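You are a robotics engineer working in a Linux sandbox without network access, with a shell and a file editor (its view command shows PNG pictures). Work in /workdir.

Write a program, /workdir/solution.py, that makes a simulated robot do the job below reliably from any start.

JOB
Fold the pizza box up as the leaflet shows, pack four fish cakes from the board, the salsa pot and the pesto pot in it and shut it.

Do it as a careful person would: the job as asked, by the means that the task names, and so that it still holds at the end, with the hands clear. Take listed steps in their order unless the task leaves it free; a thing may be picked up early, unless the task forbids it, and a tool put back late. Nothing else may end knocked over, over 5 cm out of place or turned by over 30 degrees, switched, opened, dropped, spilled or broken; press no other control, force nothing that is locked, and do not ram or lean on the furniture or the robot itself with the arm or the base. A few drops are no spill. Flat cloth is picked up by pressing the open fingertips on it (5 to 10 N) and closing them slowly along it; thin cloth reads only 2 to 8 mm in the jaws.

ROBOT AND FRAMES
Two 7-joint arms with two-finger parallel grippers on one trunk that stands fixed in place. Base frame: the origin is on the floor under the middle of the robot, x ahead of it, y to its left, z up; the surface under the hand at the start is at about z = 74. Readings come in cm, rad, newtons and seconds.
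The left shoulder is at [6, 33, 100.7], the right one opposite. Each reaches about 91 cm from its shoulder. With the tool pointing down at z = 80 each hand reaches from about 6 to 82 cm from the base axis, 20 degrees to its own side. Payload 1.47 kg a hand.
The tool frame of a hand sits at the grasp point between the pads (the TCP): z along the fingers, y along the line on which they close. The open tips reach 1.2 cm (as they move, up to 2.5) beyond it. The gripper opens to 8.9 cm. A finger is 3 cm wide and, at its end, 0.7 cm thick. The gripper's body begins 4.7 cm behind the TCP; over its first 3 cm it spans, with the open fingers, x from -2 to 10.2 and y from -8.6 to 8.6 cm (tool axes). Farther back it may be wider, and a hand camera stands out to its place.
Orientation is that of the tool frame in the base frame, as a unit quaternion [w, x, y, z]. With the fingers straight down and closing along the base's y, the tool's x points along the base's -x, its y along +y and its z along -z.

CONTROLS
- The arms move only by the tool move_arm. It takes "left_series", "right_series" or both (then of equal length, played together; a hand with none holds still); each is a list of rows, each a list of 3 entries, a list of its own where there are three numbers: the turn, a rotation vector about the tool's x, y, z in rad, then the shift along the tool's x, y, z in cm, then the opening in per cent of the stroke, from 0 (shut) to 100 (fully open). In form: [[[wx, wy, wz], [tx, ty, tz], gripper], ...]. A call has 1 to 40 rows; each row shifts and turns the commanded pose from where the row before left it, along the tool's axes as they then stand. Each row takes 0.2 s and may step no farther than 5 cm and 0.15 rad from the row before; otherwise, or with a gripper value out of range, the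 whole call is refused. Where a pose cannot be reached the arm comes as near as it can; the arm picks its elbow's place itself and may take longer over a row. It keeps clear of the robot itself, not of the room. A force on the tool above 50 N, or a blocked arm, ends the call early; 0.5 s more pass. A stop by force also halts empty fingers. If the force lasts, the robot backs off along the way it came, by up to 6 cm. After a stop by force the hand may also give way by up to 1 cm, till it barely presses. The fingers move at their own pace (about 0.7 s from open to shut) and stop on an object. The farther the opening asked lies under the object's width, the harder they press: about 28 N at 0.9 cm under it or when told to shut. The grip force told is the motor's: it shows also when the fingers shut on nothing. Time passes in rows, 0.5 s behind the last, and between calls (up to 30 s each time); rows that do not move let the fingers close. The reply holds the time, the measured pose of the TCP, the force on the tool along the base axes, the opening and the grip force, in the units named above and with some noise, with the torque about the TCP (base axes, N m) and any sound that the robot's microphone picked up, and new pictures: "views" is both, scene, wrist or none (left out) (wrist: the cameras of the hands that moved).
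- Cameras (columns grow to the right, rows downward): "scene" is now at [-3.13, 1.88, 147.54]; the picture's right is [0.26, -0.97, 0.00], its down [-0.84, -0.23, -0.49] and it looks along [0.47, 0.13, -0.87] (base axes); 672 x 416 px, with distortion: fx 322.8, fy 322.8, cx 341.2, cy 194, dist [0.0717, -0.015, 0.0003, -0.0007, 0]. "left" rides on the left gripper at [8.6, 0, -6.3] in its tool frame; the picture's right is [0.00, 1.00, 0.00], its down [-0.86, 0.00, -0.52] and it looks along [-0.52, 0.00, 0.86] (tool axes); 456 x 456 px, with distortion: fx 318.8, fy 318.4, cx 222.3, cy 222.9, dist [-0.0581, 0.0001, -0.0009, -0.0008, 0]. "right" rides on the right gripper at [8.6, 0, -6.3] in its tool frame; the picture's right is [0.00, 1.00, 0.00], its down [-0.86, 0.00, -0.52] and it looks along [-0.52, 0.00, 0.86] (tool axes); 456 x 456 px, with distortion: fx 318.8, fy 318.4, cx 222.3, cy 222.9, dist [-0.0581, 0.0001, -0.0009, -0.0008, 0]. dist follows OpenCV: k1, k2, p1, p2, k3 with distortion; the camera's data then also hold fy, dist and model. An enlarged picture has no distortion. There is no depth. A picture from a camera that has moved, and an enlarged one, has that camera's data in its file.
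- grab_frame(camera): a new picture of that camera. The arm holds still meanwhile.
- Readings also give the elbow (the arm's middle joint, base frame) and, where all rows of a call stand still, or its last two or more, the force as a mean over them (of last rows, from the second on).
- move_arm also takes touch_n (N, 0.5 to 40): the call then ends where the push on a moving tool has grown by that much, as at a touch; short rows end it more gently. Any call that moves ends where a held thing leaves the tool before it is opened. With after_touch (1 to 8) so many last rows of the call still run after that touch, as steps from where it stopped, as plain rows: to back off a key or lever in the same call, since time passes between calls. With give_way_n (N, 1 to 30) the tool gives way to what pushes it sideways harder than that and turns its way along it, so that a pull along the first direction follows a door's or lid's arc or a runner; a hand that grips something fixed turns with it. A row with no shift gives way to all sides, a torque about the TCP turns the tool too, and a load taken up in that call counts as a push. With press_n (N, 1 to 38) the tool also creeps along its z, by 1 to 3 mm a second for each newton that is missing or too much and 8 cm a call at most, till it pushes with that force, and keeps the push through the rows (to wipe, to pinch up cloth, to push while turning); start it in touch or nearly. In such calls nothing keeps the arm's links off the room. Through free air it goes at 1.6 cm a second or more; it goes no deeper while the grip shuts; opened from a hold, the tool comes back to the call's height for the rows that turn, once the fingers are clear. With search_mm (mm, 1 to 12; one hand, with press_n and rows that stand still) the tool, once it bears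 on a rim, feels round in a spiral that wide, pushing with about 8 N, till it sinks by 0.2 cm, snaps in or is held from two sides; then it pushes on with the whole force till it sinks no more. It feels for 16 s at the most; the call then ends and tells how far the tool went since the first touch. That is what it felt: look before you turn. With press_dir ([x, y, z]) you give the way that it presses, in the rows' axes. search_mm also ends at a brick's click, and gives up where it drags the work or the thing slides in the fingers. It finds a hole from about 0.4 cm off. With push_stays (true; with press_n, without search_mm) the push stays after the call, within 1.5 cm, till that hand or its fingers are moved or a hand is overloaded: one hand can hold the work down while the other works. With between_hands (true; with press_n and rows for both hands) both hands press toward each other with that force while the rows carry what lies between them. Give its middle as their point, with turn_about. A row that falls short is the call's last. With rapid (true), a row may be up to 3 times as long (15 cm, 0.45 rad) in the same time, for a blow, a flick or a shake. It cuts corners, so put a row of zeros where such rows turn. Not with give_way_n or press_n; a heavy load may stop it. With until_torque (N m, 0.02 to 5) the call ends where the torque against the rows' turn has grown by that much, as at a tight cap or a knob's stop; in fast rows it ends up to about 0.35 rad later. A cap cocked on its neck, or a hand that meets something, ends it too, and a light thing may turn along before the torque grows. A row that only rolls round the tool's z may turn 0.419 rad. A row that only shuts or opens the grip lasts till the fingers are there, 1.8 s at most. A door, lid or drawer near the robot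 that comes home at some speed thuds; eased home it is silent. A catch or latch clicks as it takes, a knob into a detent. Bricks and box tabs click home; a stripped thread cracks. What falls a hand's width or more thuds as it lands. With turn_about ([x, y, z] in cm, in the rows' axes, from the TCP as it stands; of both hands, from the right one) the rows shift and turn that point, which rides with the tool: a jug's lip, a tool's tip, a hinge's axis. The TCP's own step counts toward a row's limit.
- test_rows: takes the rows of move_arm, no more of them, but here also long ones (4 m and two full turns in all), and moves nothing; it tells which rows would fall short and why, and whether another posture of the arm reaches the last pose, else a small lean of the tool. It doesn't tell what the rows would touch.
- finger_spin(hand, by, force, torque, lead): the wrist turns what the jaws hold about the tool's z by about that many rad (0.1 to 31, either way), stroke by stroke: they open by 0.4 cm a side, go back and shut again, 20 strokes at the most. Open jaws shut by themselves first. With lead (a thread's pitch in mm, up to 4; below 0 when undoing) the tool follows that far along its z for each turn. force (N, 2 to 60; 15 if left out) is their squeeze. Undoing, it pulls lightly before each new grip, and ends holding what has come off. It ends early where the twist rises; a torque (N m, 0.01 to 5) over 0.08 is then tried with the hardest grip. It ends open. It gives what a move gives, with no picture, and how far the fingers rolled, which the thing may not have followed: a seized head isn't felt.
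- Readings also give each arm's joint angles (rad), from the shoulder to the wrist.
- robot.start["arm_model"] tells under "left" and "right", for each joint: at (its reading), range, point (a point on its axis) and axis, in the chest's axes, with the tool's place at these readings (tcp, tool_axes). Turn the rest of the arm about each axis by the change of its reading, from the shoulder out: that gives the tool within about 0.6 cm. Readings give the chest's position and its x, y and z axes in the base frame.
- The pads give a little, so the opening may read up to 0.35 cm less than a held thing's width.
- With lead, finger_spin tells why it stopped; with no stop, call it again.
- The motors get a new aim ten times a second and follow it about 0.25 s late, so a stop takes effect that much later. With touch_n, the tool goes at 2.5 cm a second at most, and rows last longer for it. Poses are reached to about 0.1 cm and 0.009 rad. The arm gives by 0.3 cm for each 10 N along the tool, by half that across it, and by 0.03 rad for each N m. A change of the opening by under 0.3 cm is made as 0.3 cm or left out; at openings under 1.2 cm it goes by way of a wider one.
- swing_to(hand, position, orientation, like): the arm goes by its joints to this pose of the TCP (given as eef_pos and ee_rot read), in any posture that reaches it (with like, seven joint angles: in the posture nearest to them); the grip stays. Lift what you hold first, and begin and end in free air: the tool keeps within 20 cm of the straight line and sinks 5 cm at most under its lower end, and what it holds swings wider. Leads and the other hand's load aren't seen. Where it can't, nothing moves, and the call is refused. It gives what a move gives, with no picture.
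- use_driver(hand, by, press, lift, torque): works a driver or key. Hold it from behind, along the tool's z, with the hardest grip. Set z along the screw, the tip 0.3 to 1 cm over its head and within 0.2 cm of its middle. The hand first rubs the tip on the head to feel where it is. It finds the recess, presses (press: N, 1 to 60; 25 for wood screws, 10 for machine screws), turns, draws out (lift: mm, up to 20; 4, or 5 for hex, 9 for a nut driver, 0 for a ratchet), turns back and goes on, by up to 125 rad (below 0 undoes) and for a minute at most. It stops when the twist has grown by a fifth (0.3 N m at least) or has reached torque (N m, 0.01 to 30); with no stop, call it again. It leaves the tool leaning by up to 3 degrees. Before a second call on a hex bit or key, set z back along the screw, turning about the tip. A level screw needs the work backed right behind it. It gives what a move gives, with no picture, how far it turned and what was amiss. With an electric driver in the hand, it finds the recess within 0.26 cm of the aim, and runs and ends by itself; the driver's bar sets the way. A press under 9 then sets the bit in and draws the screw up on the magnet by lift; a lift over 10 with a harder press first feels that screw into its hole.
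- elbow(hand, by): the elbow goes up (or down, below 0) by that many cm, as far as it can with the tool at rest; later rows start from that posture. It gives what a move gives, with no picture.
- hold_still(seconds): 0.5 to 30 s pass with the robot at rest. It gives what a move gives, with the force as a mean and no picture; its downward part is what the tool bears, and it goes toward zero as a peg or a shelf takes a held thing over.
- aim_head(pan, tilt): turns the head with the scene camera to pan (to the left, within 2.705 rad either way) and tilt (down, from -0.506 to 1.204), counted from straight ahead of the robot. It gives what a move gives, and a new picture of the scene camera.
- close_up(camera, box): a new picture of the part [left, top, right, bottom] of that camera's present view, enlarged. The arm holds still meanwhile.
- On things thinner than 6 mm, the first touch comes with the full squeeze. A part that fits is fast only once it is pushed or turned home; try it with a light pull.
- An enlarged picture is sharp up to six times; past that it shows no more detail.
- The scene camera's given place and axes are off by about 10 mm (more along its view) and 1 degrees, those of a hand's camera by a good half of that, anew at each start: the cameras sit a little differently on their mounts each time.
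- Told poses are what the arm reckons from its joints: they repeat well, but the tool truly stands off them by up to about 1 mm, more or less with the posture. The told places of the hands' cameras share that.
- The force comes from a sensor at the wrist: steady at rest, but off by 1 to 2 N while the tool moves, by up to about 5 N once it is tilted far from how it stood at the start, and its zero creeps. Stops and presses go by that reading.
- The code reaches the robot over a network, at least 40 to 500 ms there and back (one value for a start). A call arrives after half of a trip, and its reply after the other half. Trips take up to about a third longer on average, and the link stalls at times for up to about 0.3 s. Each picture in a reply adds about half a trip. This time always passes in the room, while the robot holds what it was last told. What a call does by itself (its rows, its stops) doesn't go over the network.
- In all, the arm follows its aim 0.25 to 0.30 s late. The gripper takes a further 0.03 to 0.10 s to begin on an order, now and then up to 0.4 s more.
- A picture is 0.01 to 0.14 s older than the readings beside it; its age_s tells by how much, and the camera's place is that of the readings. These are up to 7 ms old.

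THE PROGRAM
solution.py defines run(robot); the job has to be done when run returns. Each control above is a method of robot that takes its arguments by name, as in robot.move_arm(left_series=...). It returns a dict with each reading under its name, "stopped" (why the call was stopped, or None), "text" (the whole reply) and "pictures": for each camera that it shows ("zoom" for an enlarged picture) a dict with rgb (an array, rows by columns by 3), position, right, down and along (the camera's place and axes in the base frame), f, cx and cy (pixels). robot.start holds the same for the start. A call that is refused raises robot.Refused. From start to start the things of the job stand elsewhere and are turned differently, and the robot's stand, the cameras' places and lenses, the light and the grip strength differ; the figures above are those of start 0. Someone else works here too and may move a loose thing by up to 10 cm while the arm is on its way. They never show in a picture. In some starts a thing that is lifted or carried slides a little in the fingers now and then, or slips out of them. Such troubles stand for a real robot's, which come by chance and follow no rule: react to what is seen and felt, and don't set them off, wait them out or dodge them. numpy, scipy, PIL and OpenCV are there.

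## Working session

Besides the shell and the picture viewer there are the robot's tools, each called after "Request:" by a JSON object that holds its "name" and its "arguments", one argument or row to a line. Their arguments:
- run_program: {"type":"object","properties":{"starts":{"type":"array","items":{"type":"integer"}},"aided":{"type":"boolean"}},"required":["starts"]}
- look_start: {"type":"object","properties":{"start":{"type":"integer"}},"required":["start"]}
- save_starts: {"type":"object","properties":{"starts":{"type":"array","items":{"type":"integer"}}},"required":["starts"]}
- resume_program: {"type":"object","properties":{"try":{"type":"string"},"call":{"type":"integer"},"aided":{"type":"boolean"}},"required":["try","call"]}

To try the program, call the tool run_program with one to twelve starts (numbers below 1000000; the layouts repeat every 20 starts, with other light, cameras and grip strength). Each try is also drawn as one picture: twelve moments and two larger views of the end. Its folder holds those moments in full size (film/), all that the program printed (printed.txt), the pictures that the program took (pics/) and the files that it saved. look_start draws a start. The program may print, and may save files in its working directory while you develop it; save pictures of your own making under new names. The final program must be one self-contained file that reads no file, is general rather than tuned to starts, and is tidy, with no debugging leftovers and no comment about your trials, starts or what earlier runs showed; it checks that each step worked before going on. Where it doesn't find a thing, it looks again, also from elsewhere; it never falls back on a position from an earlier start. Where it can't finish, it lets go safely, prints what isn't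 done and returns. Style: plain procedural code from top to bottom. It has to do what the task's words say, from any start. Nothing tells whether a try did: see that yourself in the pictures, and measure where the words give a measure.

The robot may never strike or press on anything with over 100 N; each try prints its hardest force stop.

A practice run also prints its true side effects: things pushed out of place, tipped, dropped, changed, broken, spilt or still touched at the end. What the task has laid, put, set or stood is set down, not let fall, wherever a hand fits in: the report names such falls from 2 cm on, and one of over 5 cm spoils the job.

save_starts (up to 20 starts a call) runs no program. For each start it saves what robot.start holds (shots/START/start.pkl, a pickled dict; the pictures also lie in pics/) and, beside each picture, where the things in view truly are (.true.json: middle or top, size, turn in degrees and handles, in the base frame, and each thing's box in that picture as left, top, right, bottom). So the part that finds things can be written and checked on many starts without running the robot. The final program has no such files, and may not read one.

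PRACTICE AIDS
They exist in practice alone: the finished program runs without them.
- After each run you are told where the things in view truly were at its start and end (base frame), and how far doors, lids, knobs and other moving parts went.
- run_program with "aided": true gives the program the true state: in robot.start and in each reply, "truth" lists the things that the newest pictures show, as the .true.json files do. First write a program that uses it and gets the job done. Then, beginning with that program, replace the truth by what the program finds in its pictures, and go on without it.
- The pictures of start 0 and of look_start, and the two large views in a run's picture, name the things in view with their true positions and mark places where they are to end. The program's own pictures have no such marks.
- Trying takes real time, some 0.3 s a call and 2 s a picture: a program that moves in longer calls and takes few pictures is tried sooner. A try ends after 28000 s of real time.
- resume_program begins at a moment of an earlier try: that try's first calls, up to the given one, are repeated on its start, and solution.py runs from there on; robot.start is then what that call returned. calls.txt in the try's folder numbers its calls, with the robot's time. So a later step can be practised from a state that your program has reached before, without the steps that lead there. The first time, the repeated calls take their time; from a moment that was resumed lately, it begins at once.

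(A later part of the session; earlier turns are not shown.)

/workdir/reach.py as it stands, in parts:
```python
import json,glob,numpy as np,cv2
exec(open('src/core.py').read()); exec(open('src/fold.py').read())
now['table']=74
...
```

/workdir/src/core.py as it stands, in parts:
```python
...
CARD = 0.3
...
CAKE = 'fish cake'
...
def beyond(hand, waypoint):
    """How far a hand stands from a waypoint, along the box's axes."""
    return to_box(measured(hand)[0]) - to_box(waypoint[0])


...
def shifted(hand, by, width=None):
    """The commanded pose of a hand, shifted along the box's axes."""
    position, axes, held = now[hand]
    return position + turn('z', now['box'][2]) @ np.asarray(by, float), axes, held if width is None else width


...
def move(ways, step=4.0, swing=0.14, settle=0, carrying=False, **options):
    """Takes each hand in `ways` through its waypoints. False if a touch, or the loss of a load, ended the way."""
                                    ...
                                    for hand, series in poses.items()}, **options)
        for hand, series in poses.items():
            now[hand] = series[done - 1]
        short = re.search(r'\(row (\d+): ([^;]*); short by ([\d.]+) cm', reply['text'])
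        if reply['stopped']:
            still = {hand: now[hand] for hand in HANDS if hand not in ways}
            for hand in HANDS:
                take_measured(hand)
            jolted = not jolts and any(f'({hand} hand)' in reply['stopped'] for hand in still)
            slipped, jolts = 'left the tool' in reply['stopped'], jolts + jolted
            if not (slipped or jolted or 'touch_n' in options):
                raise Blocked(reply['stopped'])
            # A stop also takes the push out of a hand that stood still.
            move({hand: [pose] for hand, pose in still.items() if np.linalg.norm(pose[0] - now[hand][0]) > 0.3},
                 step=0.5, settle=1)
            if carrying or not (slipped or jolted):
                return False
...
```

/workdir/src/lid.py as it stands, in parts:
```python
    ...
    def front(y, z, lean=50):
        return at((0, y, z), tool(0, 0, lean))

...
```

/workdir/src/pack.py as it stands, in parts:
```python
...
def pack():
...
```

```bash
cd /workdir && cat src/fold.py
```

```text
# ---------------------------------------------------------------- laying the blank out

def gap_to(polygon, points):
    """The least distance of the points from a polygon; below 0 where one lies inside."""
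    contour = np.asarray(polygon, np.float32)
    return min(-cv2.pointPolygonTest(contour, (float(point[0]), float(point[1])), True) for point in points)


def clear_of_board(box, corners, gap):
    """The place `box`, shifted to the right until the area round these corners keeps `gap` from the board."""
    box = vec(*box)
    hull = cv2.convexHull(np.asarray(corners, np.float32)[:, :2].copy())[:, 0]
    hull = np.column_stack([hull, np.zeros(len(hull))])
    while min(gap_to(now['board'], to_world(hull, box)), gap_to(to_world(hull, box)[:, :2], now['board'])) < gap:
        box[1] -= 0.5
    return box


def blank_place():
    """Square to the robot, near the table's edge, with room for a finger between the blank and the board."""
    corners = np.concatenate(slabs({}) + [vec((-2, 22.5, 0), (2, 22.5, 0))])
    return clear_of_board((max(now['edge'] + 17.5, 36), -14, 0), corners, 1.8)


def look_round(view):
    """Notes the board and the table's edge where the view shows them. True if both are known."""
    for name, found in (('board', find_board(view)), ('edge', find_table_edge(view))):
        if found is not None:
            now[name] = found
    return 'board' in now and 'edge' in now


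def survey():
    """With the hands out of the way, finds the blank, the board and the table's edge."""
    travel({hand: (vec(36, 49 * OWN[hand] - 3, now['table'] + 26), tool(-90), STROKE) for hand in HANDS})
    for hand in HANDS:
        unwind(hand)
    for pan, tilt in ((0.0, 1.0), (0.25, 0.9), (-0.25, 1.1)):
        view = now['scene'] = view_of(call('aim_head', pan=pan, tilt=tilt)['pictures']['scene'], 'scene')
        if look_round(view):
            box, _, mounts, hits = fit_box([view], {}, rough_box(view, {}, vec(45, -15, 0), 35, 90), cameras=['scene'])
            if share(hits) > 0.7:
                now.update(box=box, mounts=mounts)
                return look_round(view)
    raise Trouble('the blank, the board or the edge of the table was not found')


def press_down(spots, newtons, beside=None):
    """Presses shut fingers on the card at each hand's (x, y, axes), with a look at the box before and after.

    `beside` is a point and axes at which the other hand waits. Returns a function that gives a hand's pose."""
    def pose(hand, height, box=None):
        x, y, axes = spots[hand]
        touch = CARD + FINGER / 2 * abs(axes[2, 0]) + 0.6 * abs(axes[2, 1])
        return at((x, y, touch + height), axes, rear=rears.get(hand, 0), box=box)

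    def in_place(height):
        look()
        return all(np.linalg.norm(beyond(hand, pose(hand, height))) < 1.6 for hand in spots)

    for attempt in range(5):
        rears = {}
        rears = {hand: least_rear(hand, pose(hand, 0), pose(hand, 8), reach=63.7) for hand in spots}
        goals = {hand: pose(hand, 8) for hand in spots}
        for hand in set(HANDS) - set(spots) if beside else ():
            goals[hand] = at(*beside, rear=least_rear(hand, at(*beside)))
        travel(goals)
        if not in_place(8):
            continue
        heights = (4.5, 1.5, 0.6, 0.1, -0.3, -0.15 - 0.02 * newtons)
        move({hand: [pose(hand, height) for height in heights] for hand in spots}, settle=2)
        bear({hand: (0, 0, newtons) for hand in spots}, within=5)
        if all(force(hand)[2] > 0.6 * newtons for hand in spots) and in_place(0):
            return pose
        rise(9, *spots)
    raise Trouble('the card could not be held down')


def drag_blank():
    """Slides the flat blank to its place under the fingertips of both hands."""
    pose = press_down({'left': (0, 10, facing('left', 0, 18)), 'right': (2, -28, facing('right', 0, 18))}, 15)
    depth = {hand: now[hand][0][2] - pose(hand, 0)[0][2] for hand in HANDS}
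    start, goal, corners = now['box'], blank_place(), np.concatenate(slabs({}))
    away = start - 1.5 * np.append(turn('z', start[2])[:2, 1], 0)
    count = int(max(np.linalg.norm((goal - away)[:2]) / 1.2, abs(goal[2] - away[2]) / 3)) + 2
    places = [start] + [clear_of_board(box, corners, 0.8) for box in np.linspace(away, goal, count)]
    move({hand: [pose(hand, depth[hand], box) for box in places] for hand in HANDS}, step=1.6, settle=2)
    set_box(*goal)
    rise(9, *HANDS)


def calibrate():
    """Learns how the three cameras sit on their mounts, from views of the flat blank."""
    for attempt in range(3):
        hover = (0, 12, 22), facing('left')
        travel({'left': at(*hover, STROKE, rear=least_rear('left', at(*hover), least=21)),
                'right': at((0, -28, 24), facing('right'), STROKE)}, settle=2)
        look()
        views = [snap('left'), snap('right')]
        for point, camera in (((0, 7, 24), -90), ((2, -10, 24), 0), ((0, 0, 24), 90)):
            travel({'left': at((0, 38, 24), facing('left', 0, 18), STROKE), 'right': at(point, tool(camera), STROKE)}, settle=2)
            views.append(snap('right'))
        travel({'right': at((0, -34, 22), facing('right', 0, 18), STROKE)}, settle=2)
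        views.append(enlarged(to_world(np.concatenate(slabs({}))), 4))
        box, _, mounts, hits = fit_box(views, {}, now['box'], cameras=list(now['mounts']))
        if share(hits) > 0.8:
            now.update(box=box, mounts=mounts)
            return look_round(snap('scene'))
    raise Trouble('the views of the blank do not agree')


def lay_out():
    survey()
    drag_blank()
    calibrate()
    for attempt in range(3):
        x, y, yaw = now['box'] - blank_place()
        if -0.8 < x < 2 and -2 < y < 1 and abs(yaw) < 3:
            return
        drag_blank()
        look()
    raise Trouble('the blank would not slide into place')


# ---------------------------------------------------------------- folding the tray

def hold(hand, x, y, lean_x, lean=18, beside=None):
    """Holds the card down with shut fingers until that hand is moved again."""
    press_down({hand: (x, y, facing(hand, lean_x, lean))}, 31, beside)


def fold_panel(hand, name, wide, along, over):
    """Lifts a flat panel by its edge, folds it to `over` degrees and lets the crease set. The other hand holds."""
    out = vec(*PANELS[name][2], 0)
    hinge, jaws, rear = vec(*PANELS[name][1], 0) @ out, min(wide + 2.3, STROKE), 0

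    def pose(reach, z, tilt=4.5, width=jaws):
        axes = facing(hand, out[0] * tilt) if out[0] else tool(0, 0, out[1] * tilt)
        return at(out * (hinge + reach) + along * np.abs(out[[1, 0, 2]]) + vec(0, 0, z), axes, width, out, rear)

    def arc(angle, radius, width=jaws):
        return pose(radius * cos(angle) + 0.15 * sin(angle), radius * sin(angle) - 0.15 * min(cos(angle), 0), 11, width)

    def loaded(newton_cm):
        return force(hand) @ out > newton_cm / wide

    rear = least_rear(hand, pose(wide + 1, 8), pose(wide, 0), arc(over, wide, 2.5))
    travel({hand: pose(wide + 1, 8)})
    stroke, holding = 1.85, 33 if force(other(hand))[2] > 28.5 else None
    for push in range(14, 21):
        # One pad, just clear of the table, presses on the card's edge and takes it up by friction.
        move({hand: [pose(wide + 1, z) for z in (4, 2, 0.7, 0.2, -0.1)]}, settle=2)
        bear({hand: (None, None, 4.5)}, within=1.8)
        move({hand: [shifted(hand, -out * x) for x in (0.5, 0.9, 1.2, stroke)]}, settle=2)
        if force(hand) @ out < 3.5:
            move({hand: [pose(wide + 1, 1.5)]})
            stroke += 0.25
            continue
        bear({hand: [push * x if x else None for x in out[:2]] + [2], other(hand): (None, None, holding)}, within=3)
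        hinge += beyond(hand, pose(wide, 0)) @ out
        reach = wide - beyond(hand, now[hand]) @ out
        move({hand: [pose(reach * cos(a) + 0.15 * sin(a), np.interp(a, (12, 36), (reach, wide - 0.4)) * sin(a))
                     for a in (12 / wide, 28 / wide, 12, 17, 23, 29, 36, 43)]}, settle=2)
        cracked = loaded(16)
        move({hand: [pose(0.87 * wide + 0.8, 0.5 * wide + 0.4), pose(wide + 1, 1.5)]})
        if cracked:
            # The edge now stays a little off the table, and the fingertip gets under it.
            move({hand: [pose(wide + x, z, 11) for x, z in ((1, 1), (1, 0.25), (1, 0.2), (0.3, 0.2), (-0.1, 0.2), (-0.3, 0.25))]
                  + [arc(a, wide * r) for a, r in ((11, 0.9), (19, 0.87), (28, 0.83), (38, 0.79))]}, settle=2)
            if loaded(4):
                break
            move({hand: [arc(38, wide + 1)]})
    else:
        raise Trouble(f'the {name} would not come up')
    way = ((49, 0.76, 5.5), (61, 0.74, 5), (75, 0.72, 4), (90, 0.72, 3))
    move({hand: [arc(a, wide * r, width) for a, r, width in way if a <= over]}, settle=2)
    if not loaded(6):
        raise Trouble(f'the {name} slid off the finger')
    if over > 90:
        way, held = [arc(a, wide * 0.76 - 0.1, 2.5) for a in np.linspace(90, over, 7)[1:]], tip(other(hand))
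        move({hand: way}, settle=2)
        for _ in range(2):
            move({hand: [shifted(hand, tip(other(hand)) - held - beyond(hand, way[-1]))]}, step=0.5, settle=6)
    call('hold_still', seconds=4)
    back = [(130, 3), (110, 4), (90, 5), (60, jaws), (40, jaws), (25, jaws)]
    move({hand: [arc(a, wide * 0.78, width) for a, width in back if over / 3 < a < over] + [pose(wide + 1, 4), pose(wide + 1, 8)]})
    now['folds'][name] = 0.59 * over if over > 90 else 0.35 * over


def fold_ear(hand, side, end):
    """Sweeps an ear (end +1: front, -1: back) inward with one finger, while the other comes to back its side wall."""
    rear, lean_x = 0, 12 if side < 0 and hand == 'right' else 0

    def outer(x, z=0.7):
        return at((side * x, end * 13, z), facing(hand, side * 10), 5.5, (side, 0, 0), rear)

    def pose(x, y, width, z=2.0):
        return at((side * x, end * y, z), facing(hand, lean_x), width, (-side, 0, 0), rear)

    rear = least_rear(hand, outer(13, 8), outer(13), pose(12, 13, 0), pose(7.2, 7.2, 5))
    travel({hand: outer(13, 8)})
    move({hand: [outer(13, 1.5), outer(12.5), outer(11)]}, settle=1)
    # The first push is made at the ear's foot: higher up, it would lean the wall in and jam the ear on the card below.
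    for attempt in range(3):
        if move({hand: [outer(7)]}, step=0.5, touch_n=7):
            break
        move({hand: [outer(11), outer(15), outer(18 + attempt, 2), outer(11)]}, step=1.5, settle=1)
    else:
        raise Trouble(f'the {ear(side, end)} is jammed')
    move({hand: [outer(9), outer(9, 6.5), pose(12, 13, 0, 6.5)]})
    sweep = ((12, 13, 0), (10, 13, 1), (7.6, 12.3, 4), (7.2, 10.8, 5), (7.2, 8.5, 5), (7.6, 7.2, 4.4))
    move({hand: [pose(*point) for point in sweep]}, step=1.6)
    move({hand: [pose(9.8 - width, 7.2, width) for width in (2.6, 2.2)]}, settle=3)
    if end < 0:
        call('hold_still', seconds=3)
    move({hand: [pose(9.8 - width, 7.2, width) for width in (2.8, 3.6, 4.4, 5.2, 6, 6.8, 6.8)] + [pose(3, 7.2, 6.8, 9)]})
    now['folds'][ear(side, end)] = 83


def ears_out(hand, end):
    """The sides on which the hand's camera sees the ear of this end still standing out."""
    hover = (0, 11 * end, 14), facing(hand)
    travel({hand: at(*hover, STROKE, rear=least_rear(hand, at(*hover)))}, settle=2)
    view = snap(hand)
    return [side for side in (-end, end)
            if pick(view['warm'], project(view, to_world([(side * HALF, end * 12.2, 2.7)]))[0])[0] > 0.3]


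def fold_ears(hand, end):
    sides = (-end, end)
    for attempt in range(3):
        for side in sides:
            fold_ear(hand, side, end)
        sides = ears_out(hand, end)
        if not sides:
            return
    raise Trouble(f'the {ear(sides[0], end)} does not stay in')


def fold_sides():
    for side, hand in ((1, 'right'), (-1, 'left')):
        along = 1.5 * OWN[hand]
        hold(other(hand), -4 * side, -along, -12 * side, beside=((12.5 * side, along, 9), facing(hand)))
        fold_panel(hand, SIDES[side] + ' side', WALL, along, 146)
        now['folds'].update({ear(side, end): -14 for end in (1, -1)})
        rise(9, other(hand))


def fold_front_ears():
    hold('right', 0, -5.5, 0, beside=((-14, 14, 10), facing('left')))
    fold_ears('left', 1)


def fold_front_wall():
    rise(9, 'right')
    hold('right', 0, -2, 0, 24, beside=((0, 18, 10), tool(0)))
    fold_panel('left', 'front wall', 9.95, 0, 66)


def crease_wall_top():
    """Pinches the upright inner wall and bends the crease below it against the table, so that it rolls easily."""
    rear = 0

    def outer(y, z, lean, width):
        return at((0, HALF + y, z), tool(0, 0, lean), width, (0, 1, 0), rear)

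    def pinch(wall, lean, width=0.0):
        """The pads reach down to the crease, so that the next one, close above it, is clamped and stays straight."""
        radius, gap = WALL - np.interp(wall, (0, 30, 90), (0.25, 0.4, 0)), np.interp(wall, (0, 60), (0.25, 0.1))
        crease = vec(0, HALF + radius * cos(wall), CARD / 2 + radius * sin(wall))
        return at(crease + gap * vec(0, sin(lean), cos(lean)), tool(0, 0, lean), width, rear=rear)

    look()
    rear = least_rear('left', pinch(0, -15), pinch(90, 0))
    way = [outer(*point) for point in ((11, 8, 10, 6), (10.6, 3.5, 10, 6), (8, 4, 15, 5), (5, 5.4, 20, 4), (2.5, 6, 12, 3))]
    move({'left': way + [pinch(88, 2, width) for width in (2, 0.9, 0)]}, step=1.5, settle=3)
    move({'left': [pinch(wall, 0) for wall in range(80, -1, -10)] + [pinch(0, lean) for lean in (-5, -10, -15)]}, step=1, settle=2)
    call('hold_still', seconds=4)
    move({'left': [pinch(0, -12), pinch(15, -5), pinch(15, 0, 4), pinch(15, 0, 6), outer(8.5, 9, 5, 7)]}, step=1)


def roll_inner_wall():
    """One finger backs the front wall while the other rolls the inner wall over it; a press sets the tabs."""
    rear, clicks = 0, now['clicks']

    def pose(y, z, lean=0, width=0):
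        return at((0, HALF + y, z), tool(0, 0, lean), width, (0, 1, 0), rear)

    def follow(points, **options):
        move({'left': [pose(*point) for point in points]}, **options)

    crease_wall_top()
    rear = least_rear('left', pose(0.2, 1, 0, 2.6), pose(1.2, 7, 0, 3))
    for attempt in range(4):
        follow([(8.5, 9, 45, 7), (8.5, 4, 45, 7)])
        follow([(6, 1.6, 42, 7), (4.5, 1.3, 42, 7), (3.9, 2.5, 44, 7), (3, 3.5, 46, 7), (1.8, 4.3, 48, 7), (0.3, 4.6, 52, 7)],
               step=1, settle=2)
        follow([(0.3, 4.6, 52, 4.4)] * 2 + [(0.2, 3.1, 48, 4.4), (0.2, 2.2, 46, 4.9), (0.2, 1.6, 42, 5.05)], step=0.5, settle=2)
        follow([(0.2, 1.7, 28, 4.4), (0.2, 1.7, 14, 3.8), (0.2, 1.5, 3, 3.2), (0.2, 0.9, 0, 2.9)], step=0.5, settle=2)
        for squeeze in range(3):
            # The jaws pull up and outward while the tabs slide over the floor, and sink when these reach their slots.
            follow([(0.2, 1.1, 0, 2.3), (0.3, 1.3, 0, 1.9), (0.4, 1.6, 0, 1.5)], step=0.25, settle=1)
            follow([(-0.1, 1.8)], step=0.25, settle=4)
            if opening('left') > 1:
                bear({'left': (0, -8, -7)}, tries=2)
            follow([(-0.35, 1.5), (-0.35, 0.8)], step=0.25, settle=3)
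            if opening('left') < 1.03:
                break
            follow([(0.6, 1.7, 0, 2.1), (0.4, 1.4, 0, 2.4), (0.3, 0.9, 0, 2.5)], step=0.4, settle=1)
        follow([(1.2, 1.2, 0, 3)] * 3)
        follow([(1.2, 7, 0, 3), (-0.4, 7), (-0.4, 6)])
        follow([(-0.4, 4.5 - 0.15 * attempt)], step=0.4, settle=3)
        follow([(-0.4, 10)])
        if now['clicks'] >= clicks + 2:
            now['folds'].update(dict.fromkeys(LOCKED, 90))
            return
    raise Trouble('the tabs did not click into their slots')


def fold_back_ears():
    """The left hand takes the tray by its front wall, slides it nearer and holds it while the right hand folds."""
    rear = 0

    def pose(z, width, box=None):
        return at((0, HALF - 0.35, z), tool(0), width, rear=rear, box=box)

    look()
    corners = vec((10.5, 10.5), (-10.5, 10.5), (-14, -37), (14, -37), (-3, 15), (3, 15))
    goal = clear_of_board((max(now['edge'] + 15.5, 43), -4, 0), corners, 1)
    rear = least_rear('left', pose(2.2, 0), pose(9, 4))
    travel({'left': pose(9, 4)})
    move({'left': [pose(2.2, 4), pose(2.2, 0.9)]})
    move({'left': [(*now['left'][:2], 0)]}, settle=2)
    if opening('left') < 0.4:
        raise Trouble('the front wall is not between the fingers')
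    rise(9, 'right')
    move({'left': [(*pose(2.2, 0.9, goal)[:2], 0)]}, step=1.5, swing=0.05, settle=2)
    set_box(*goal)
    look()
    fold_ears('right', -1)
```

```bash
cd /workdir && cat src/pack.py src/lid.py
```

```text
# ---------------------------------------------------------------- packing

RADIUS = 2.5                        # of a fish cake or a pot
ACROSS = -90                        # the camera's bearing with the jaws across the box
SLOTS = [vec(x, y) for y in (-5.65, -0.3, 5.05) for x in (3.7, -3.7)]
SPARE_SLOTS = [vec(x, y) for y in np.arange(-6, 5.6, 0.5) for x in (3.7, -3.7, 2.4, -2.4, 1.2, -1.2, 0)]


def box_spot(place):
    return to_box((*place, 0))[:2]


def near(spot, other_spot):
    return np.linalg.norm(spot - other_spot) < RADIUS + 0.1


def item_pose(spot, height, width, rear, camera=ACROSS):
    """The left hand round an item whose foot is `height` over the table at `spot` in the box frame."""
    return at((*spot, height + 0.35), tool(camera), width, rear=rear)


def look_down(kind, place):
    """Where the item near `place` is (None if it is gone), seen from straight above it, and its neighbours' spots."""
    for attempt in range(3):
        position, axes, width = item_pose(box_spot(place), 6, 6.6, 21)
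        position[:2] += place - (position + axes @ (8.6, 0, -6.3))[:2]
        travel({'left': (position, axes, width)}, settle=2)
        items = find_items(snap('left'), place, 11)
        found = min((item[1] for item in items if item[0] == kind), key=lambda seen: np.linalg.norm(seen - place), default=None)
        if found is None:
            break
        if np.linalg.norm(found - place) < 1.3:
            return found, [box_spot(item[1]) for item in items if item[1] is not found]
        place = found
    return None, []


def follow_box():
    """Looks whether the box has been moved. If not, its place is kept, so that the slots stay evenly spaced."""
    before = now['box']
    look()
    if np.linalg.norm((now['box'] - before) * (1, 1, 0.15)) < 0.9:
        now['box'] = before


def stand_back():
    travel({'left': at((0, 42, 22), facing('left', 0, 18), 6.6)})
    unwind('left')


def all_items():
    """The items in and round the box and on the board, seen from the head."""
    corners = np.concatenate([to_world(slabs({})[0])[:, :2], now['board']])
    view = enlarged(np.column_stack([corners, np.full(len(corners), now['table'])]), 11)
    return find_items(view, (corners.min(axis=0) + corners.max(axis=0)) / 2, 44)


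def room_at(spot, others):
    """The gap that an item at `spot`, and the fingers beside it, keep from the other items."""
    apart = np.abs(np.reshape(others, (-1, 2)) - spot)
    to_fingers = np.linalg.norm(np.maximum(apart - (4.2, FINGER / 2), 0), axis=1) - RADIUS
    return np.minimum(np.linalg.norm(apart, axis=1) - 2 * RADIUS, to_fingers).min(initial=9)


def room_for_fingers(spot, foot, width, camera, others):
    """The gap that the open fingers round an item keep from the other items, the tray's walls and the board's edge."""
    def outline(back, out):
        points = [(x, side * (width / 2 + y), 0) for x in (-FINGER / 2 - back, 0, FINGER / 2) for y in (0, out) for side in (1, -1)]
        return (*spot, 0) + points @ turn('z', camera).T

    pads, links = outline(0.4, 1.3), outline(1.2, 2.8)
    gaps = [np.linalg.norm(pads[:, :2] - other_spot, axis=1).min() - RADIUS for other_spot in others]
    gaps.append(min(np.sign(np.abs(spot).max() - HALF) * (np.abs(links).max(axis=1) - HALF)))
    if foot < BOARD:
        gaps.append(gap_to(now['board'], to_world(pads)) - 0.4)
    return min(gaps)


def grip_force():
    """The left hand's grip force, once it has steadied."""
    forces = [now['reply']['left_finger_force']]
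    while len(forces) < 12 and (len(forces) < 3 or np.ptp(forces[-3:]) > 1.6):
        forces.append(call('hold_still', seconds=0.5)['left_finger_force'])
    return np.median(forces[-3:])


def take(kind, pose, foot, wide):
    """Comes down round an item and grips it, a fish cake with about 5 N. False if a finger met something or nothing is held."""
    travel({'left': pose(6, wide)})
    move({'left': [pose(foot + 3.2, wide)]})
    if move({'left': [pose(foot, wide)]}, step=0.5, touch_n=4):
        move({'left': [pose(foot, 5.4)]})
        for width in (4.05, 3.7) if kind == CAKE else (4.8, 4.45):
            move({'left': [pose(foot, width)]}, settle=3)
            if grip_force() > 2.6:
                return True
    return False


def carry(goal, heights, rear):
    """Carries the held item to `goal` at its `heights` in the tray, over the wall and outside. False if it was lost."""
    for attempt in range(8):
        start, width = tip('left')[:2], now['left'][2]
        line = np.linspace(start, goal, int(np.linalg.norm(goal - start) / 1.2) + 2)
        way = list(zip(line, np.interp(np.maximum(np.abs(line[:, 0]), line[:, 1]), (4.2, 5.4, 14.5, 18), np.repeat(heights, (1, 2, 1)))))
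        way += [(goal, height) for height in (1.1, 0.6, CARD)]
        if move({'left': [item_pose(spot, height, width, rear) for spot, height in way]}, step=2, settle=2, carrying=True):
            return now['reply']['left_finger_force'] > 1
        if grip_force() < 1:
            break
    return False


def pack_item(kind, place, later, taken, failed):
    """Takes an item to a free slot and notes that in `taken`; a grip that fails is noted in `failed`. True if it worked."""
    place, neighbours = look_down(kind, place)
    if place is None:
        return False
    spot, off_board, others = box_spot(place), gap_to(now['board'], [place]), []
    for seen in taken + neighbours + later:
        if not any(near(seen, known) for known in others + [spot]):
            others.append(seen)
    inside = np.abs(spot).max() < HALF
    foot, wide = (CARD, 5.9) if inside else (BOARD if off_board < 2 else 0, 6.6)

    def merit(bearing):
        tries = sum(near(spot, before) and abs(bearing - used) < 25 for before, used in failed)
        return min(room_for_fingers(spot, foot, wide, bearing, others), 0.5) - 1.5 * tries

    camera = max(sorted(range(-120, 60, 15), key=lambda bearing: abs(bearing - ACROSS)), key=merit)
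    slot = next((slot for slot in SLOTS + SPARE_SLOTS if room_at(slot, others) > 0.3), None)
    if inside and (slot is None or merit(camera) < 0 or np.linalg.norm(slot - spot) < 0.3):
        taken.append(spot)
        return True
    if slot is None:
        raise Trouble(f'there is no room for the {kind}')
    rear = least_rear('left', item_pose(spot, 6, 5, 0, camera), item_pose(slot, 6, 5, 0), least=0 if inside else 15)
    held = take(kind, lambda height, width: item_pose(spot, height, width, rear, camera), foot, wide)
    if held:
        follow_box()
        spot = tip('left')[:2]
        if camera != ACROSS or 0 < off_board < 2:
            heights = 5, 7, 7
            move({'left': [item_pose(spot, 7, now['left'][2], rear, bearing) for bearing in np.linspace(camera, ACROSS, 12)]}, step=2)
        elif all(room_at(point, others) > 0.25 for point in np.linspace(spot, slot, 30)):
            heights = 1.5, 6, BOARD + 0.9
        else:
            heights = 3.6, 6, BOARD + 3.3
        held = carry(slot, heights, rear)
    else:
        failed.append((spot, camera))
    move({'left': [shifted('left', (0, 0, 0), max(5.6, now['left'][2]))]}, settle=2)
    rise(7, 'left')
    if held:
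        taken.append(slot)
    return held


def pack():
    def order(item):
        """What lies in the box comes first, then the nearest things; what could not be gripped comes last."""
        spot = box_spot(item[1])
        return np.abs(spot).max() > HALF, sum(near(spot, before) for before, _ in failed), np.linalg.norm(spot)

    stand_back()
    look()
    taken, failed = [], []
    for attempt in range(14):
        items = sorted(all_items(), key=order)
        waiting = [(kind, place) for kind, place, _ in items if not any(near(box_spot(place), spot) for spot in taken)]
        if len(items) == len(CONTENTS):
            taken = [spot for spot in taken if any(near(box_spot(place), spot) for _, place, _ in items)]
            if not waiting:
                return
        for number, (kind, place) in enumerate(waiting, 1):
            if not pack_item(kind, place, [box_spot(later) for _, later in waiting[number:]], taken, failed):
                break
        stand_back()
        follow_box()
    raise Trouble('not everything is in the box')


# ---------------------------------------------------------------- folding the lid

def tipped(point, angle):
    """A point of the tray when that is tipped up by `angle` about the back crease."""
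    pivot = vec(0, -HALF, CARD / 2)
    return pivot + turn('x', angle) @ (np.asarray(point, float) - pivot)


def fold_back_wall():
    """With the lid held flat, tips the tray up until the back wall stands square to its floor."""
    face, rear = HALF + 0.6, 0

    def pose(angle, outward):
        return at(tipped((0, face + outward, 3.6), angle), tool(0, 0, np.interp(angle, (0, 90), (42, 15))), rear=rear)

    travel({'right': at((2.5, -24, 14), facing('right', 25, 18))})
    unwind('right', 1)
    hold('right', 2.5, -24, 25)
    move({'left': [(*now['left'][:2], 4)] * 3})
    rise(10, 'left')
    look()
    rear = least_rear('left', pose(90, 0), pose(60, 0))
    travel({'left': at((0, face + 3, 10), tool(0, 0, 42), rear=rear)})
    move({'left': [pose(0, 2.5), pose(0, 0.5)]})
    move({'left': [pose(0, -0.3)]}, step=0.5, settle=2)
    if not bear({'left': (None, 8, None)}, within=2):
        raise Trouble('the finger does not bear on the front wall')
    face += beyond('left', pose(0, 0))[1]
    move({'left': [pose(a, -0.35) for a in (3, 8, 15, 22, 30, 38, 45, 52, 60, 68, 75, 80, 85, 90)]}, step=1.5, settle=2)
    call('hold_still', seconds=5)
    move({'left': [pose(a, -0.3) for a in (82, 75, 68, 60, 52, 45, 38)]}, step=1.5, settle=2)
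    move({'left': [pose(38, 0.4), pose(38, 4)]}, step=0.7, settle=2)
    now['folds']['floor'] = 35
    move({'left': [shifted('left', (0, 0, 3))]})


def set_tray_down():
    """The right hand takes the lid by its far wing and lets it rise until the tray stands on the table."""
    def pose(angle, width, back=0.0):
        axes = turn('x', -angle) @ tool(-90, 0, -15)
        return at(tipped((9.0, -21.5, 1.9), -angle) - axes[:, 2] * back, axes, width)

    travel({'right': pose(0, 4, 7)})
    move({'right': [pose(0, 4), pose(0, 0.9)]})
    move({'right': [(*now['right'][:2], 0)]}, settle=2)
    move({'left': [shifted('left', by) for by in ((0, 0, 5), (-4, 4, 11), (-4, 12, 20))]})
    travel({'left': at((0, 18, 22), facing('left', 0, 18))})
    move({'right': [pose(a, 0) for a in (5, 10, 16, 22, 28, 34, 39)]}, step=1.2, settle=2)
    move({'right': [(*now['right'][:2], 3.5)] * 3})
    move({'right': [pose(39, 3.5, 8)]})
    move({'right': [shifted('right', (0, -15, 8))]})
    del now['folds']['floor']
    now['folds']['back wall'] = 38


def fold_wings_and_flap():
    travel({'left': at((-10, -6, 19), facing('left', -3, 10), 4)})
    look()
    fold_panel('left', 'near wing', 3.98, -24, 158)
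    hold('left', -3.5, -20, -20, 32)
    rise(9, 'right')
    fold_panel('right', 'far wing', 3.98, -21.5, 158)
    move({'right': [shifted('right', (0, -10, 1))]})
    fold_panel('right', 'flap', 4.0, -2, 97)
    look()
    set_tray_down()


# ---------------------------------------------------------------- shutting the box

def lid_point(lid, radius, off):
    """A point `off` over the middle plane of the lid, when that is turned by `lid` degrees from upright."""
    return vec(0, -HALF, 4.95) + radius * vec(0, sin(lid), cos(lid)) + off * vec(0, -cos(lid), sin(lid))


def fold_lid_over():
    """The right hand folds the lid over and backs the box; the left tucks the flap in and presses the lid home."""
    def front(y, z, lean=50):
        return at((0, y, z), tool(0, 0, lean))

    def on_flap(lid, flap, lean, off=0.0):
        point = lid_point(lid, 18.35, 0) + 2.5 * vec(0, sin(lid + flap), cos(lid + flap))
        point[1] -= np.interp(flap, (57, 80, 100), (0, 0.5, 0.7))
        return at(point + (0.2 + off) * vec(0, -cos(lid + flap), sin(lid + flap)), tool(0, 0, lean))

    def behind(point, lean, width=0.0):
        return at(point, tool(0, 0, -lean), width, (0, 1, 0))

    def astride(lid):
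        """One fingertip on the lid, the other on the back wall."""
        top = lid_point(lid, 7.3 + (lid - 68) * 0.035, 0.2)
        return behind(top, np.degrees(np.arccos((top[1] + 9.85) / 8.3)), 8.3)

    rise(12, 'left')
    travel({'left': front(16, 12), 'right': behind((0, -42, 24), 50)})
    look()
    travel({'left': front(14, 10), 'right': behind((0, -42, 14), 50)})
    move({'left': [front(13, 4), front(10.3, 4)], 'right': [behind((0, -38, 3.2), 55)]}, step=3)
    move({'right': [behind((0, -23, 3.2), 58)]})
    move({'right': [behind(tipped((0, -HALF - 12, -0.4), -a), 62) for a in (35, 50, 62, 74, 83, 90)]}, step=1.5, settle=2)
    move({'right': [behind(lid_point(a, 7.3, 0.3), np.interp(a, (0, 30, 68), (62, 55, 18)))
                    for a in (8, 16, 24, 32, 40, 48, 56, 62, 68)]}, step=1, swing=0.08, settle=2)
    move({'right': [behind(lid_point(68, 7.3, 0.2), 17, width) for width in (1.5, 3, 4.5, 6, 7.2, 8.3, 8.3)] + [astride(68)]},
         swing=0.07, settle=2)
    move({'left': [front(15, 5), front(15, 12), on_flap(68, 57, 50, 2)]})
    move({'left': [on_flap(68, flap, 55) for flap in (60, 75, 88, 100)]}, step=0.5, settle=2)
    move({'left': [on_flap(lid, 100, 58) for lid in (72, 76, 79)]}, step=0.5, settle=2)
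    move({'right': [astride(77), astride(81)]}, step=0.6, swing=0.06, settle=2)
    move({'left': [shifted('left', (0, 2, 0.5))]}, step=0.6, settle=2)
    move({'left': [front(11, 10, 35), front(6, 10, 30), front(6, 7.5, 30)]})
    move({'left': [front(6, 5.25, 30)]}, step=0.4, settle=2)
    call('hold_still', seconds=5)
    move({'right': [shifted('right', (0, -0.5, 1.5)), shifted('right', (0, -4, 8))]}, step=1)
    move({'left': [front(6, 7, 30)]}, step=1)
    move({'left': [front(20, 18, 30)], 'right': [shifted('right', (0, -12, 6))]})


def shut_lid():
    shut = dict.fromkeys(now['folds'].keys() | {'lid'}, 90)
    for attempt in range(3):
        fold_lid_over()
        view = enlarged(to_world(np.concatenate(slabs(shut))), 8)
        _, angles, _, hits = fit_box([view], shut, now['box'], ['back wall', 'lid'])
        if share(hits) > 0.75 and angles['back wall'] + angles['lid'] > 175:
            return
        now['folds'].update({'back wall': 53, 'lid': 54})
    raise Trouble('the lid does not stay shut')
```

```bash
cd /workdir && cat src/dev.py
```

```text
# ---------------------------------------------------------------- DEV
import sys as _sys, pickle as _pickle, base64 as _b64, traceback as _tb
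LOG = open('log.txt', 'w'); BRIEF = open('brief.txt', 'w')
DEV = {'n': 0, 'T': {}, 'A': {}, 'truth': []}
def fm(v, d=1): return '[' + ' '.join('%.*f' % (d, x) for x in np.ravel(v)) + ']'
def say(*a, loud=False):
    print(*a, file=BRIEF, flush=True)
    if loud: print(*a)
def note(r):
    for t in r.get('truth') or []:
        DEV['T'][t['name'].replace('pizza box ', '')] = t
        if 'now' in t: DEV['A'][''.join(w[0] for w in t['name'].split()[2:])] = t['now']
    if r.get('truth'): DEV['truth'] = r['truth']
def angles(every=False):
    A = DEV['A']; old = DEV.setdefault('shown', {})
    out = ' '.join('%s=%.0f' % (k, v) for k, v in sorted(A.items()) if abs(v - (0 if every else old.get(k, 0))) > 1.5)
    old.update({k: v for k, v in A.items() if abs(v - old.get(k, 0)) > 1.5})
    return out
def box_error():
    t = DEV['T'].get('pizza box')
    if not t: return ''
    return 'box%s' % fm([*to_box(t['centre'])[:2], wrap(t['yaw'] - 180 - now['box'][2])], 2) + (' tilt%.0f' % t['tilt'] if t.get('tilt', 0) > 1 else '')
def where():
    f = _sys._getframe(1); names = []
    while f:
        n = f.f_code.co_name
        if n not in ('call', 'move', 'where', 'run', '<lambda>', 'wrapped', 'follow', 'dev_look', 'dev_move', 'dev_call', 'travel') and f.f_code.co_filename == _FILE: names.append('%s:%d' % (n, f.f_lineno))
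        f = f.f_back
    return '<'.join(names[:2])
_FILE = _sys._getframe().f_code.co_filename
_call = call
def dev_call(control, **k):
    r = _call(control, **k); DEV['n'] += 1; note(r)
    print('#', DEV['n'], control, {a: b for a, b in k.items() if 'series' not in a}, {a: len(b) for a, b in k.items() if 'series' in a}, file=LOG); print(r['text'], file=LOG, flush=True)
    if 'left_eef_pos' in r:
        hs = [h for h in HANDS if h + '_series' in k] or HANDS
        say(DEV['n'], 't%.0f' % r['time'], where(), *['%s%s F%s w%.1f g%.1f' % (h[0].upper(), fm(tip(h)), fm(force(h)), opening(h), r[h + '_finger_force']) for h in hs], angles())
    for l in r['text'].split('\n'):
        if 'short by' in l or 'heard' in l or ('stopped' in l and 'touch_n' not in k): say('  !', DEV['n'], where(), l[:150], loud='click' not in l and 'left the tool' not in l)
    return r
call = dev_call
_fit = fit_box
def fit_box(views, folds, box, loose=(), cameras=()):
    f = _fit(views, folds, box, loose, cameras); DEV['fit'] = f
    DEV['pics'] = DEV.get('pics', 0) + 1
    try:
        ims = []
        for v in views:
            im = np.clip(v['rgb'] * 200 * (1 - 0.3 * v['hidden'][..., None]), 0, 255).astype(np.uint8).copy()
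            m = f[2][v['camera']]; smp, n, sc, e = match_outline(v, f[1], f[0], m, 0.3)
            if len(smp):
                px = project(v, to_world(sample_points(np.concatenate(slabs(f[1])), smp), f[0]), m)[0]
                for p, q, k in zip(px, e, sc): cv2.circle(im, (int(p[0] + .5), int(p[1] + .5)), 1, (0, 255, 0) if np.linalg.norm(p - q) / k < 0.22 else (255, 0, 0), -1)
            ims.append(cv2.resize(im, (int(im.shape[1] * 416 / im.shape[0]), 416)))
        cv2.imwrite('fit%04d.jpg' % DEV['n'], np.concatenate(ims, 1)[..., ::-1])
    except Exception as e: say('draw', e)
    keep = now['box']; now['box'] = f[0]
    say('   fit', DEV['n'], where(), fm(f[0]), 'share %.2f/%d' % (share(f[3]), sum(map(len, f[3].values()))), box_error(), ' '.join('%s=%.0f(%d/%d)' % (''.join(w[0] for w in n.split()), f[1][n], f[3][n].sum(), len(f[3][n])) for n in loose))
    now['box'] = keep
    return f
_items = find_items
def find_items(view, middle, reach):
    it = _items(view, middle, reach)
    def err(k, p):
        c = [p - t['centre'][:2] for t in DEV['truth'] if t['name'] == k]
        return fm(min(c, key=np.linalg.norm), 2) if c else ''
    say('   items', DEV['n'], *['%s%s a%.1f e%s' % (k[0], fm(to_box((*p, 0))[:2]), a, err(k, p)) for k, p, a in it])
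    return it
def hand_boxes(w):
    d = tip_depth(w); k = 5.3 + 3.3 * w / 8.89; B = []
    for s in (1, -1):
        for (y0, y1, z0, z1) in ((w / 2, w / 2 + .6, d - .9, d), (w / 2, w / 2 + 1.33, d - 4.05, d - .9), (w / 2, (w / 2 + 1.33 + k) / 2, d - 5.2, d - 3.6), (w / 4, k, -7.0, d - 5.2)):
            B.append(((-1.6, min(s * y0, s * y1), z0), (1.6, max(s * y0, s * y1), z1)))
    B += [((-2.2, -5.2, -7.7), (2.2, 5.2, -4.9)), ((-3.7, -5.2, -15), (3.7, 5.2, -7.7)), ((-6, -1.5, -12.5), (-3.3, 1.5, -8)), ((3, -.7, -10), (8, .7, -7)), ((7, -1.7, -9.5), (10.4, 1.7, -5)), ((-4.5, -4.5, -27), (4.5, 4.5, -15))]
    return np.array(B)
_G = np.array([(a, b, c) for a in np.linspace(0, 1, 4) for b in np.linspace(0, 1, 4) for c in np.linspace(0, 1, 4) if {a, b, c} & {0, 1}])
def hand_points(wp):
    B = hand_boxes(wp[2]); return (B[:, None, 0] + _G[None] * (B[:, None, 1] - B[:, None, 0])).reshape(-1, 3) @ wp[1].T + wp[0]
def sdist(P, wp):
    B = hand_boxes(wp[2]); q = ((P - wp[0]) @ wp[1])[:, None]
    e = np.maximum(B[None, :, 0] - q, q - B[None, :, 1]); return np.linalg.norm(np.maximum(e, 0), axis=2) + np.minimum(e.max(2), 0)
def clear(a, b):
    if np.linalg.norm(a[0] - b[0]) > 30: return 20
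    return min(sdist(hand_points(a), b).min(), sdist(hand_points(b), a).min())
_move = move
def dev_move(ways, **k):
    if ways:
        n = max(len(w) for w in ways.values()); worst = 99
        for i in sorted(set(list(range(0, n, max(1, n // 5))) + [n - 1])):
            worst = min(worst, clear(*[ways[h][min(i, len(ways[h]) - 1)] if h in ways else now[h] for h in HANDS]))
        if worst < 0.8: say('  ! hands %.1f apart in call %d' % (worst, DEV['n'] + 1), where())
    return _move(ways, **k)
move = dev_move
def shot(point, size=16):
    enlarged(to_world([point]), size)
def wrap_step(number, step):
    def wrapped():
        state = {k: v for k, v in now.items() if k not in ('robot', 'reply')}
        if 'scene' in state: state['scene'] = {k: v for k, v in state['scene'].items() if np.size(v) < 50}
        _pickle.dump((DEV['n'], state, DEV['A']), open('state%d.pkl' % number, 'wb'))
        say('== step', number, step.__name__, 'call', DEV['n'])
        try: step()
        except Exception:
            say('FAILED at', DEV['n'], step.__name__, box_error(), angles(True), loud=True); say(_tb.format_exc()[-700:])
            if 'scene' in now: shot((0, -8, 3), 22)
            raise
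        say('== done', number, 't%.0f' % now['reply']['time'], fm(now['box']), box_error(), angles(True))
        if number == STOP: raise SystemExit
    return wrapped
RESUME, FIRST, STOP, AT = None, 0, 99, None
#SETTINGS
STEPS = [(w, wrap_step(i, s)) for i, (w, s) in enumerate(STEPS)][FIRST:]
_begin = begin
def begin(robot):
    _begin(robot); note(robot.start)
    if RESUME:
        DEV['n'], state, A = min((_pickle.loads(_b64.b64decode(b)) for b in RESUME), key=lambda s: sum(np.linalg.norm(s[1][h][0] - now[h][0]) for h in HANDS)); now.update(state); DEV['A'] = dict(A, **DEV['A'])
        if AT:
            DEV['n'] = AT
            for h in HANDS: now[h] = (*measured(h), min(opening(h), STROKE))
_run = run
def run(robot):
    try: _run(robot)
    except SystemExit: pass
    print('t%.0f' % now['reply']['time'], DEV['n'], angles(True))
```

```bash
cd /workdir && cp -r src old/src_g && python3 - <<'E'
import re
def sub(f,a,b):
    s=open(f).read(); assert s.count(a)==1,(f,a,s.count(a)); open(f,'w').write(s.replace(a,b))
sub('src/lid.py',"""    move({'left': [front(6, 5.25, 30)]}, step=0.4, settle=2)
""","""    move({'left': [front(6, 5.25, 30)]}, step=0.4, settle=2)
    move({'left': [shifted('left', -beyond('left', front(6, 5.2, 30)))]}, step=0.4, settle=2)
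""")
sub('src/pack.py',"(4.05, 3.7) if kind == CAKE","(4.1, 3.7) if kind == CAKE")
sub('src/core.py',"jolted = not jolts and any(","jolted = jolts < 2 and any(")
sub('src/pack.py',"""        way = list(zip(line, np.interp(np.maximum(np.abs(line[:, 0]), line[:, 1]), (4.2, 5.4, 14.5, 18), np.repeat(heights, (1, 2, 1)))))
        way += [(goal, height) for height in (1.1, 0.6, CARD)]
""","""        outward = np.maximum(np.abs(line[:, 0]), line[:, 1])
        way = list(zip(line, np.interp(outward, (4.2, 5.4, 14.5, 18), np.repeat(heights, (1, 2, 1)))))
        way += [(goal, height) for height in (1.1, 0.6, CARD)]
""")
E
awk 'length>125{print FILENAME": "FNR": "length}' src/{core,vision,fold,pack,lid,main}.py; python3 -m pyflakes --version 2>/dev/null; ls runs | tail -5; sed -n 1,40p runs/100_start26/printed.txt | cut -c1-200
```

```text
src/vision.py: 31: 129
src/vision.py: 111: 127
src/vision.py: 141: 130
src/vision.py: 237: 129
src/fold.py: 102: 128
src/fold.py: 169: 128
src/fold.py: 187: 131
src/fold.py: 278: 131
src/fold.py: 297: 126
src/fold.py: 299: 128
src/pack.py: 31: 128
src/pack.py: 70: 132
src/pack.py: 90: 128
src/pack.py: 147: 134
src/lid.py: 105: 126
100_start24
100_start26
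100_start28
100_start38
100_start39
  ! 38 fold_panel:785<fold_sides:867 stopped in row 2 (left hand): the force on the tool passed its limit at 50 N (the readings are from after the stop); the commanded pose is now the mea
The box is folded, packed and shut.
t790 378 bw=87 fw=90 iw=97 l=92 lbe=89 lf=88 lfe=90 llw=90 ls=90 rbe=89 rfe=90 rlw=95 rs=91 wt=82
```

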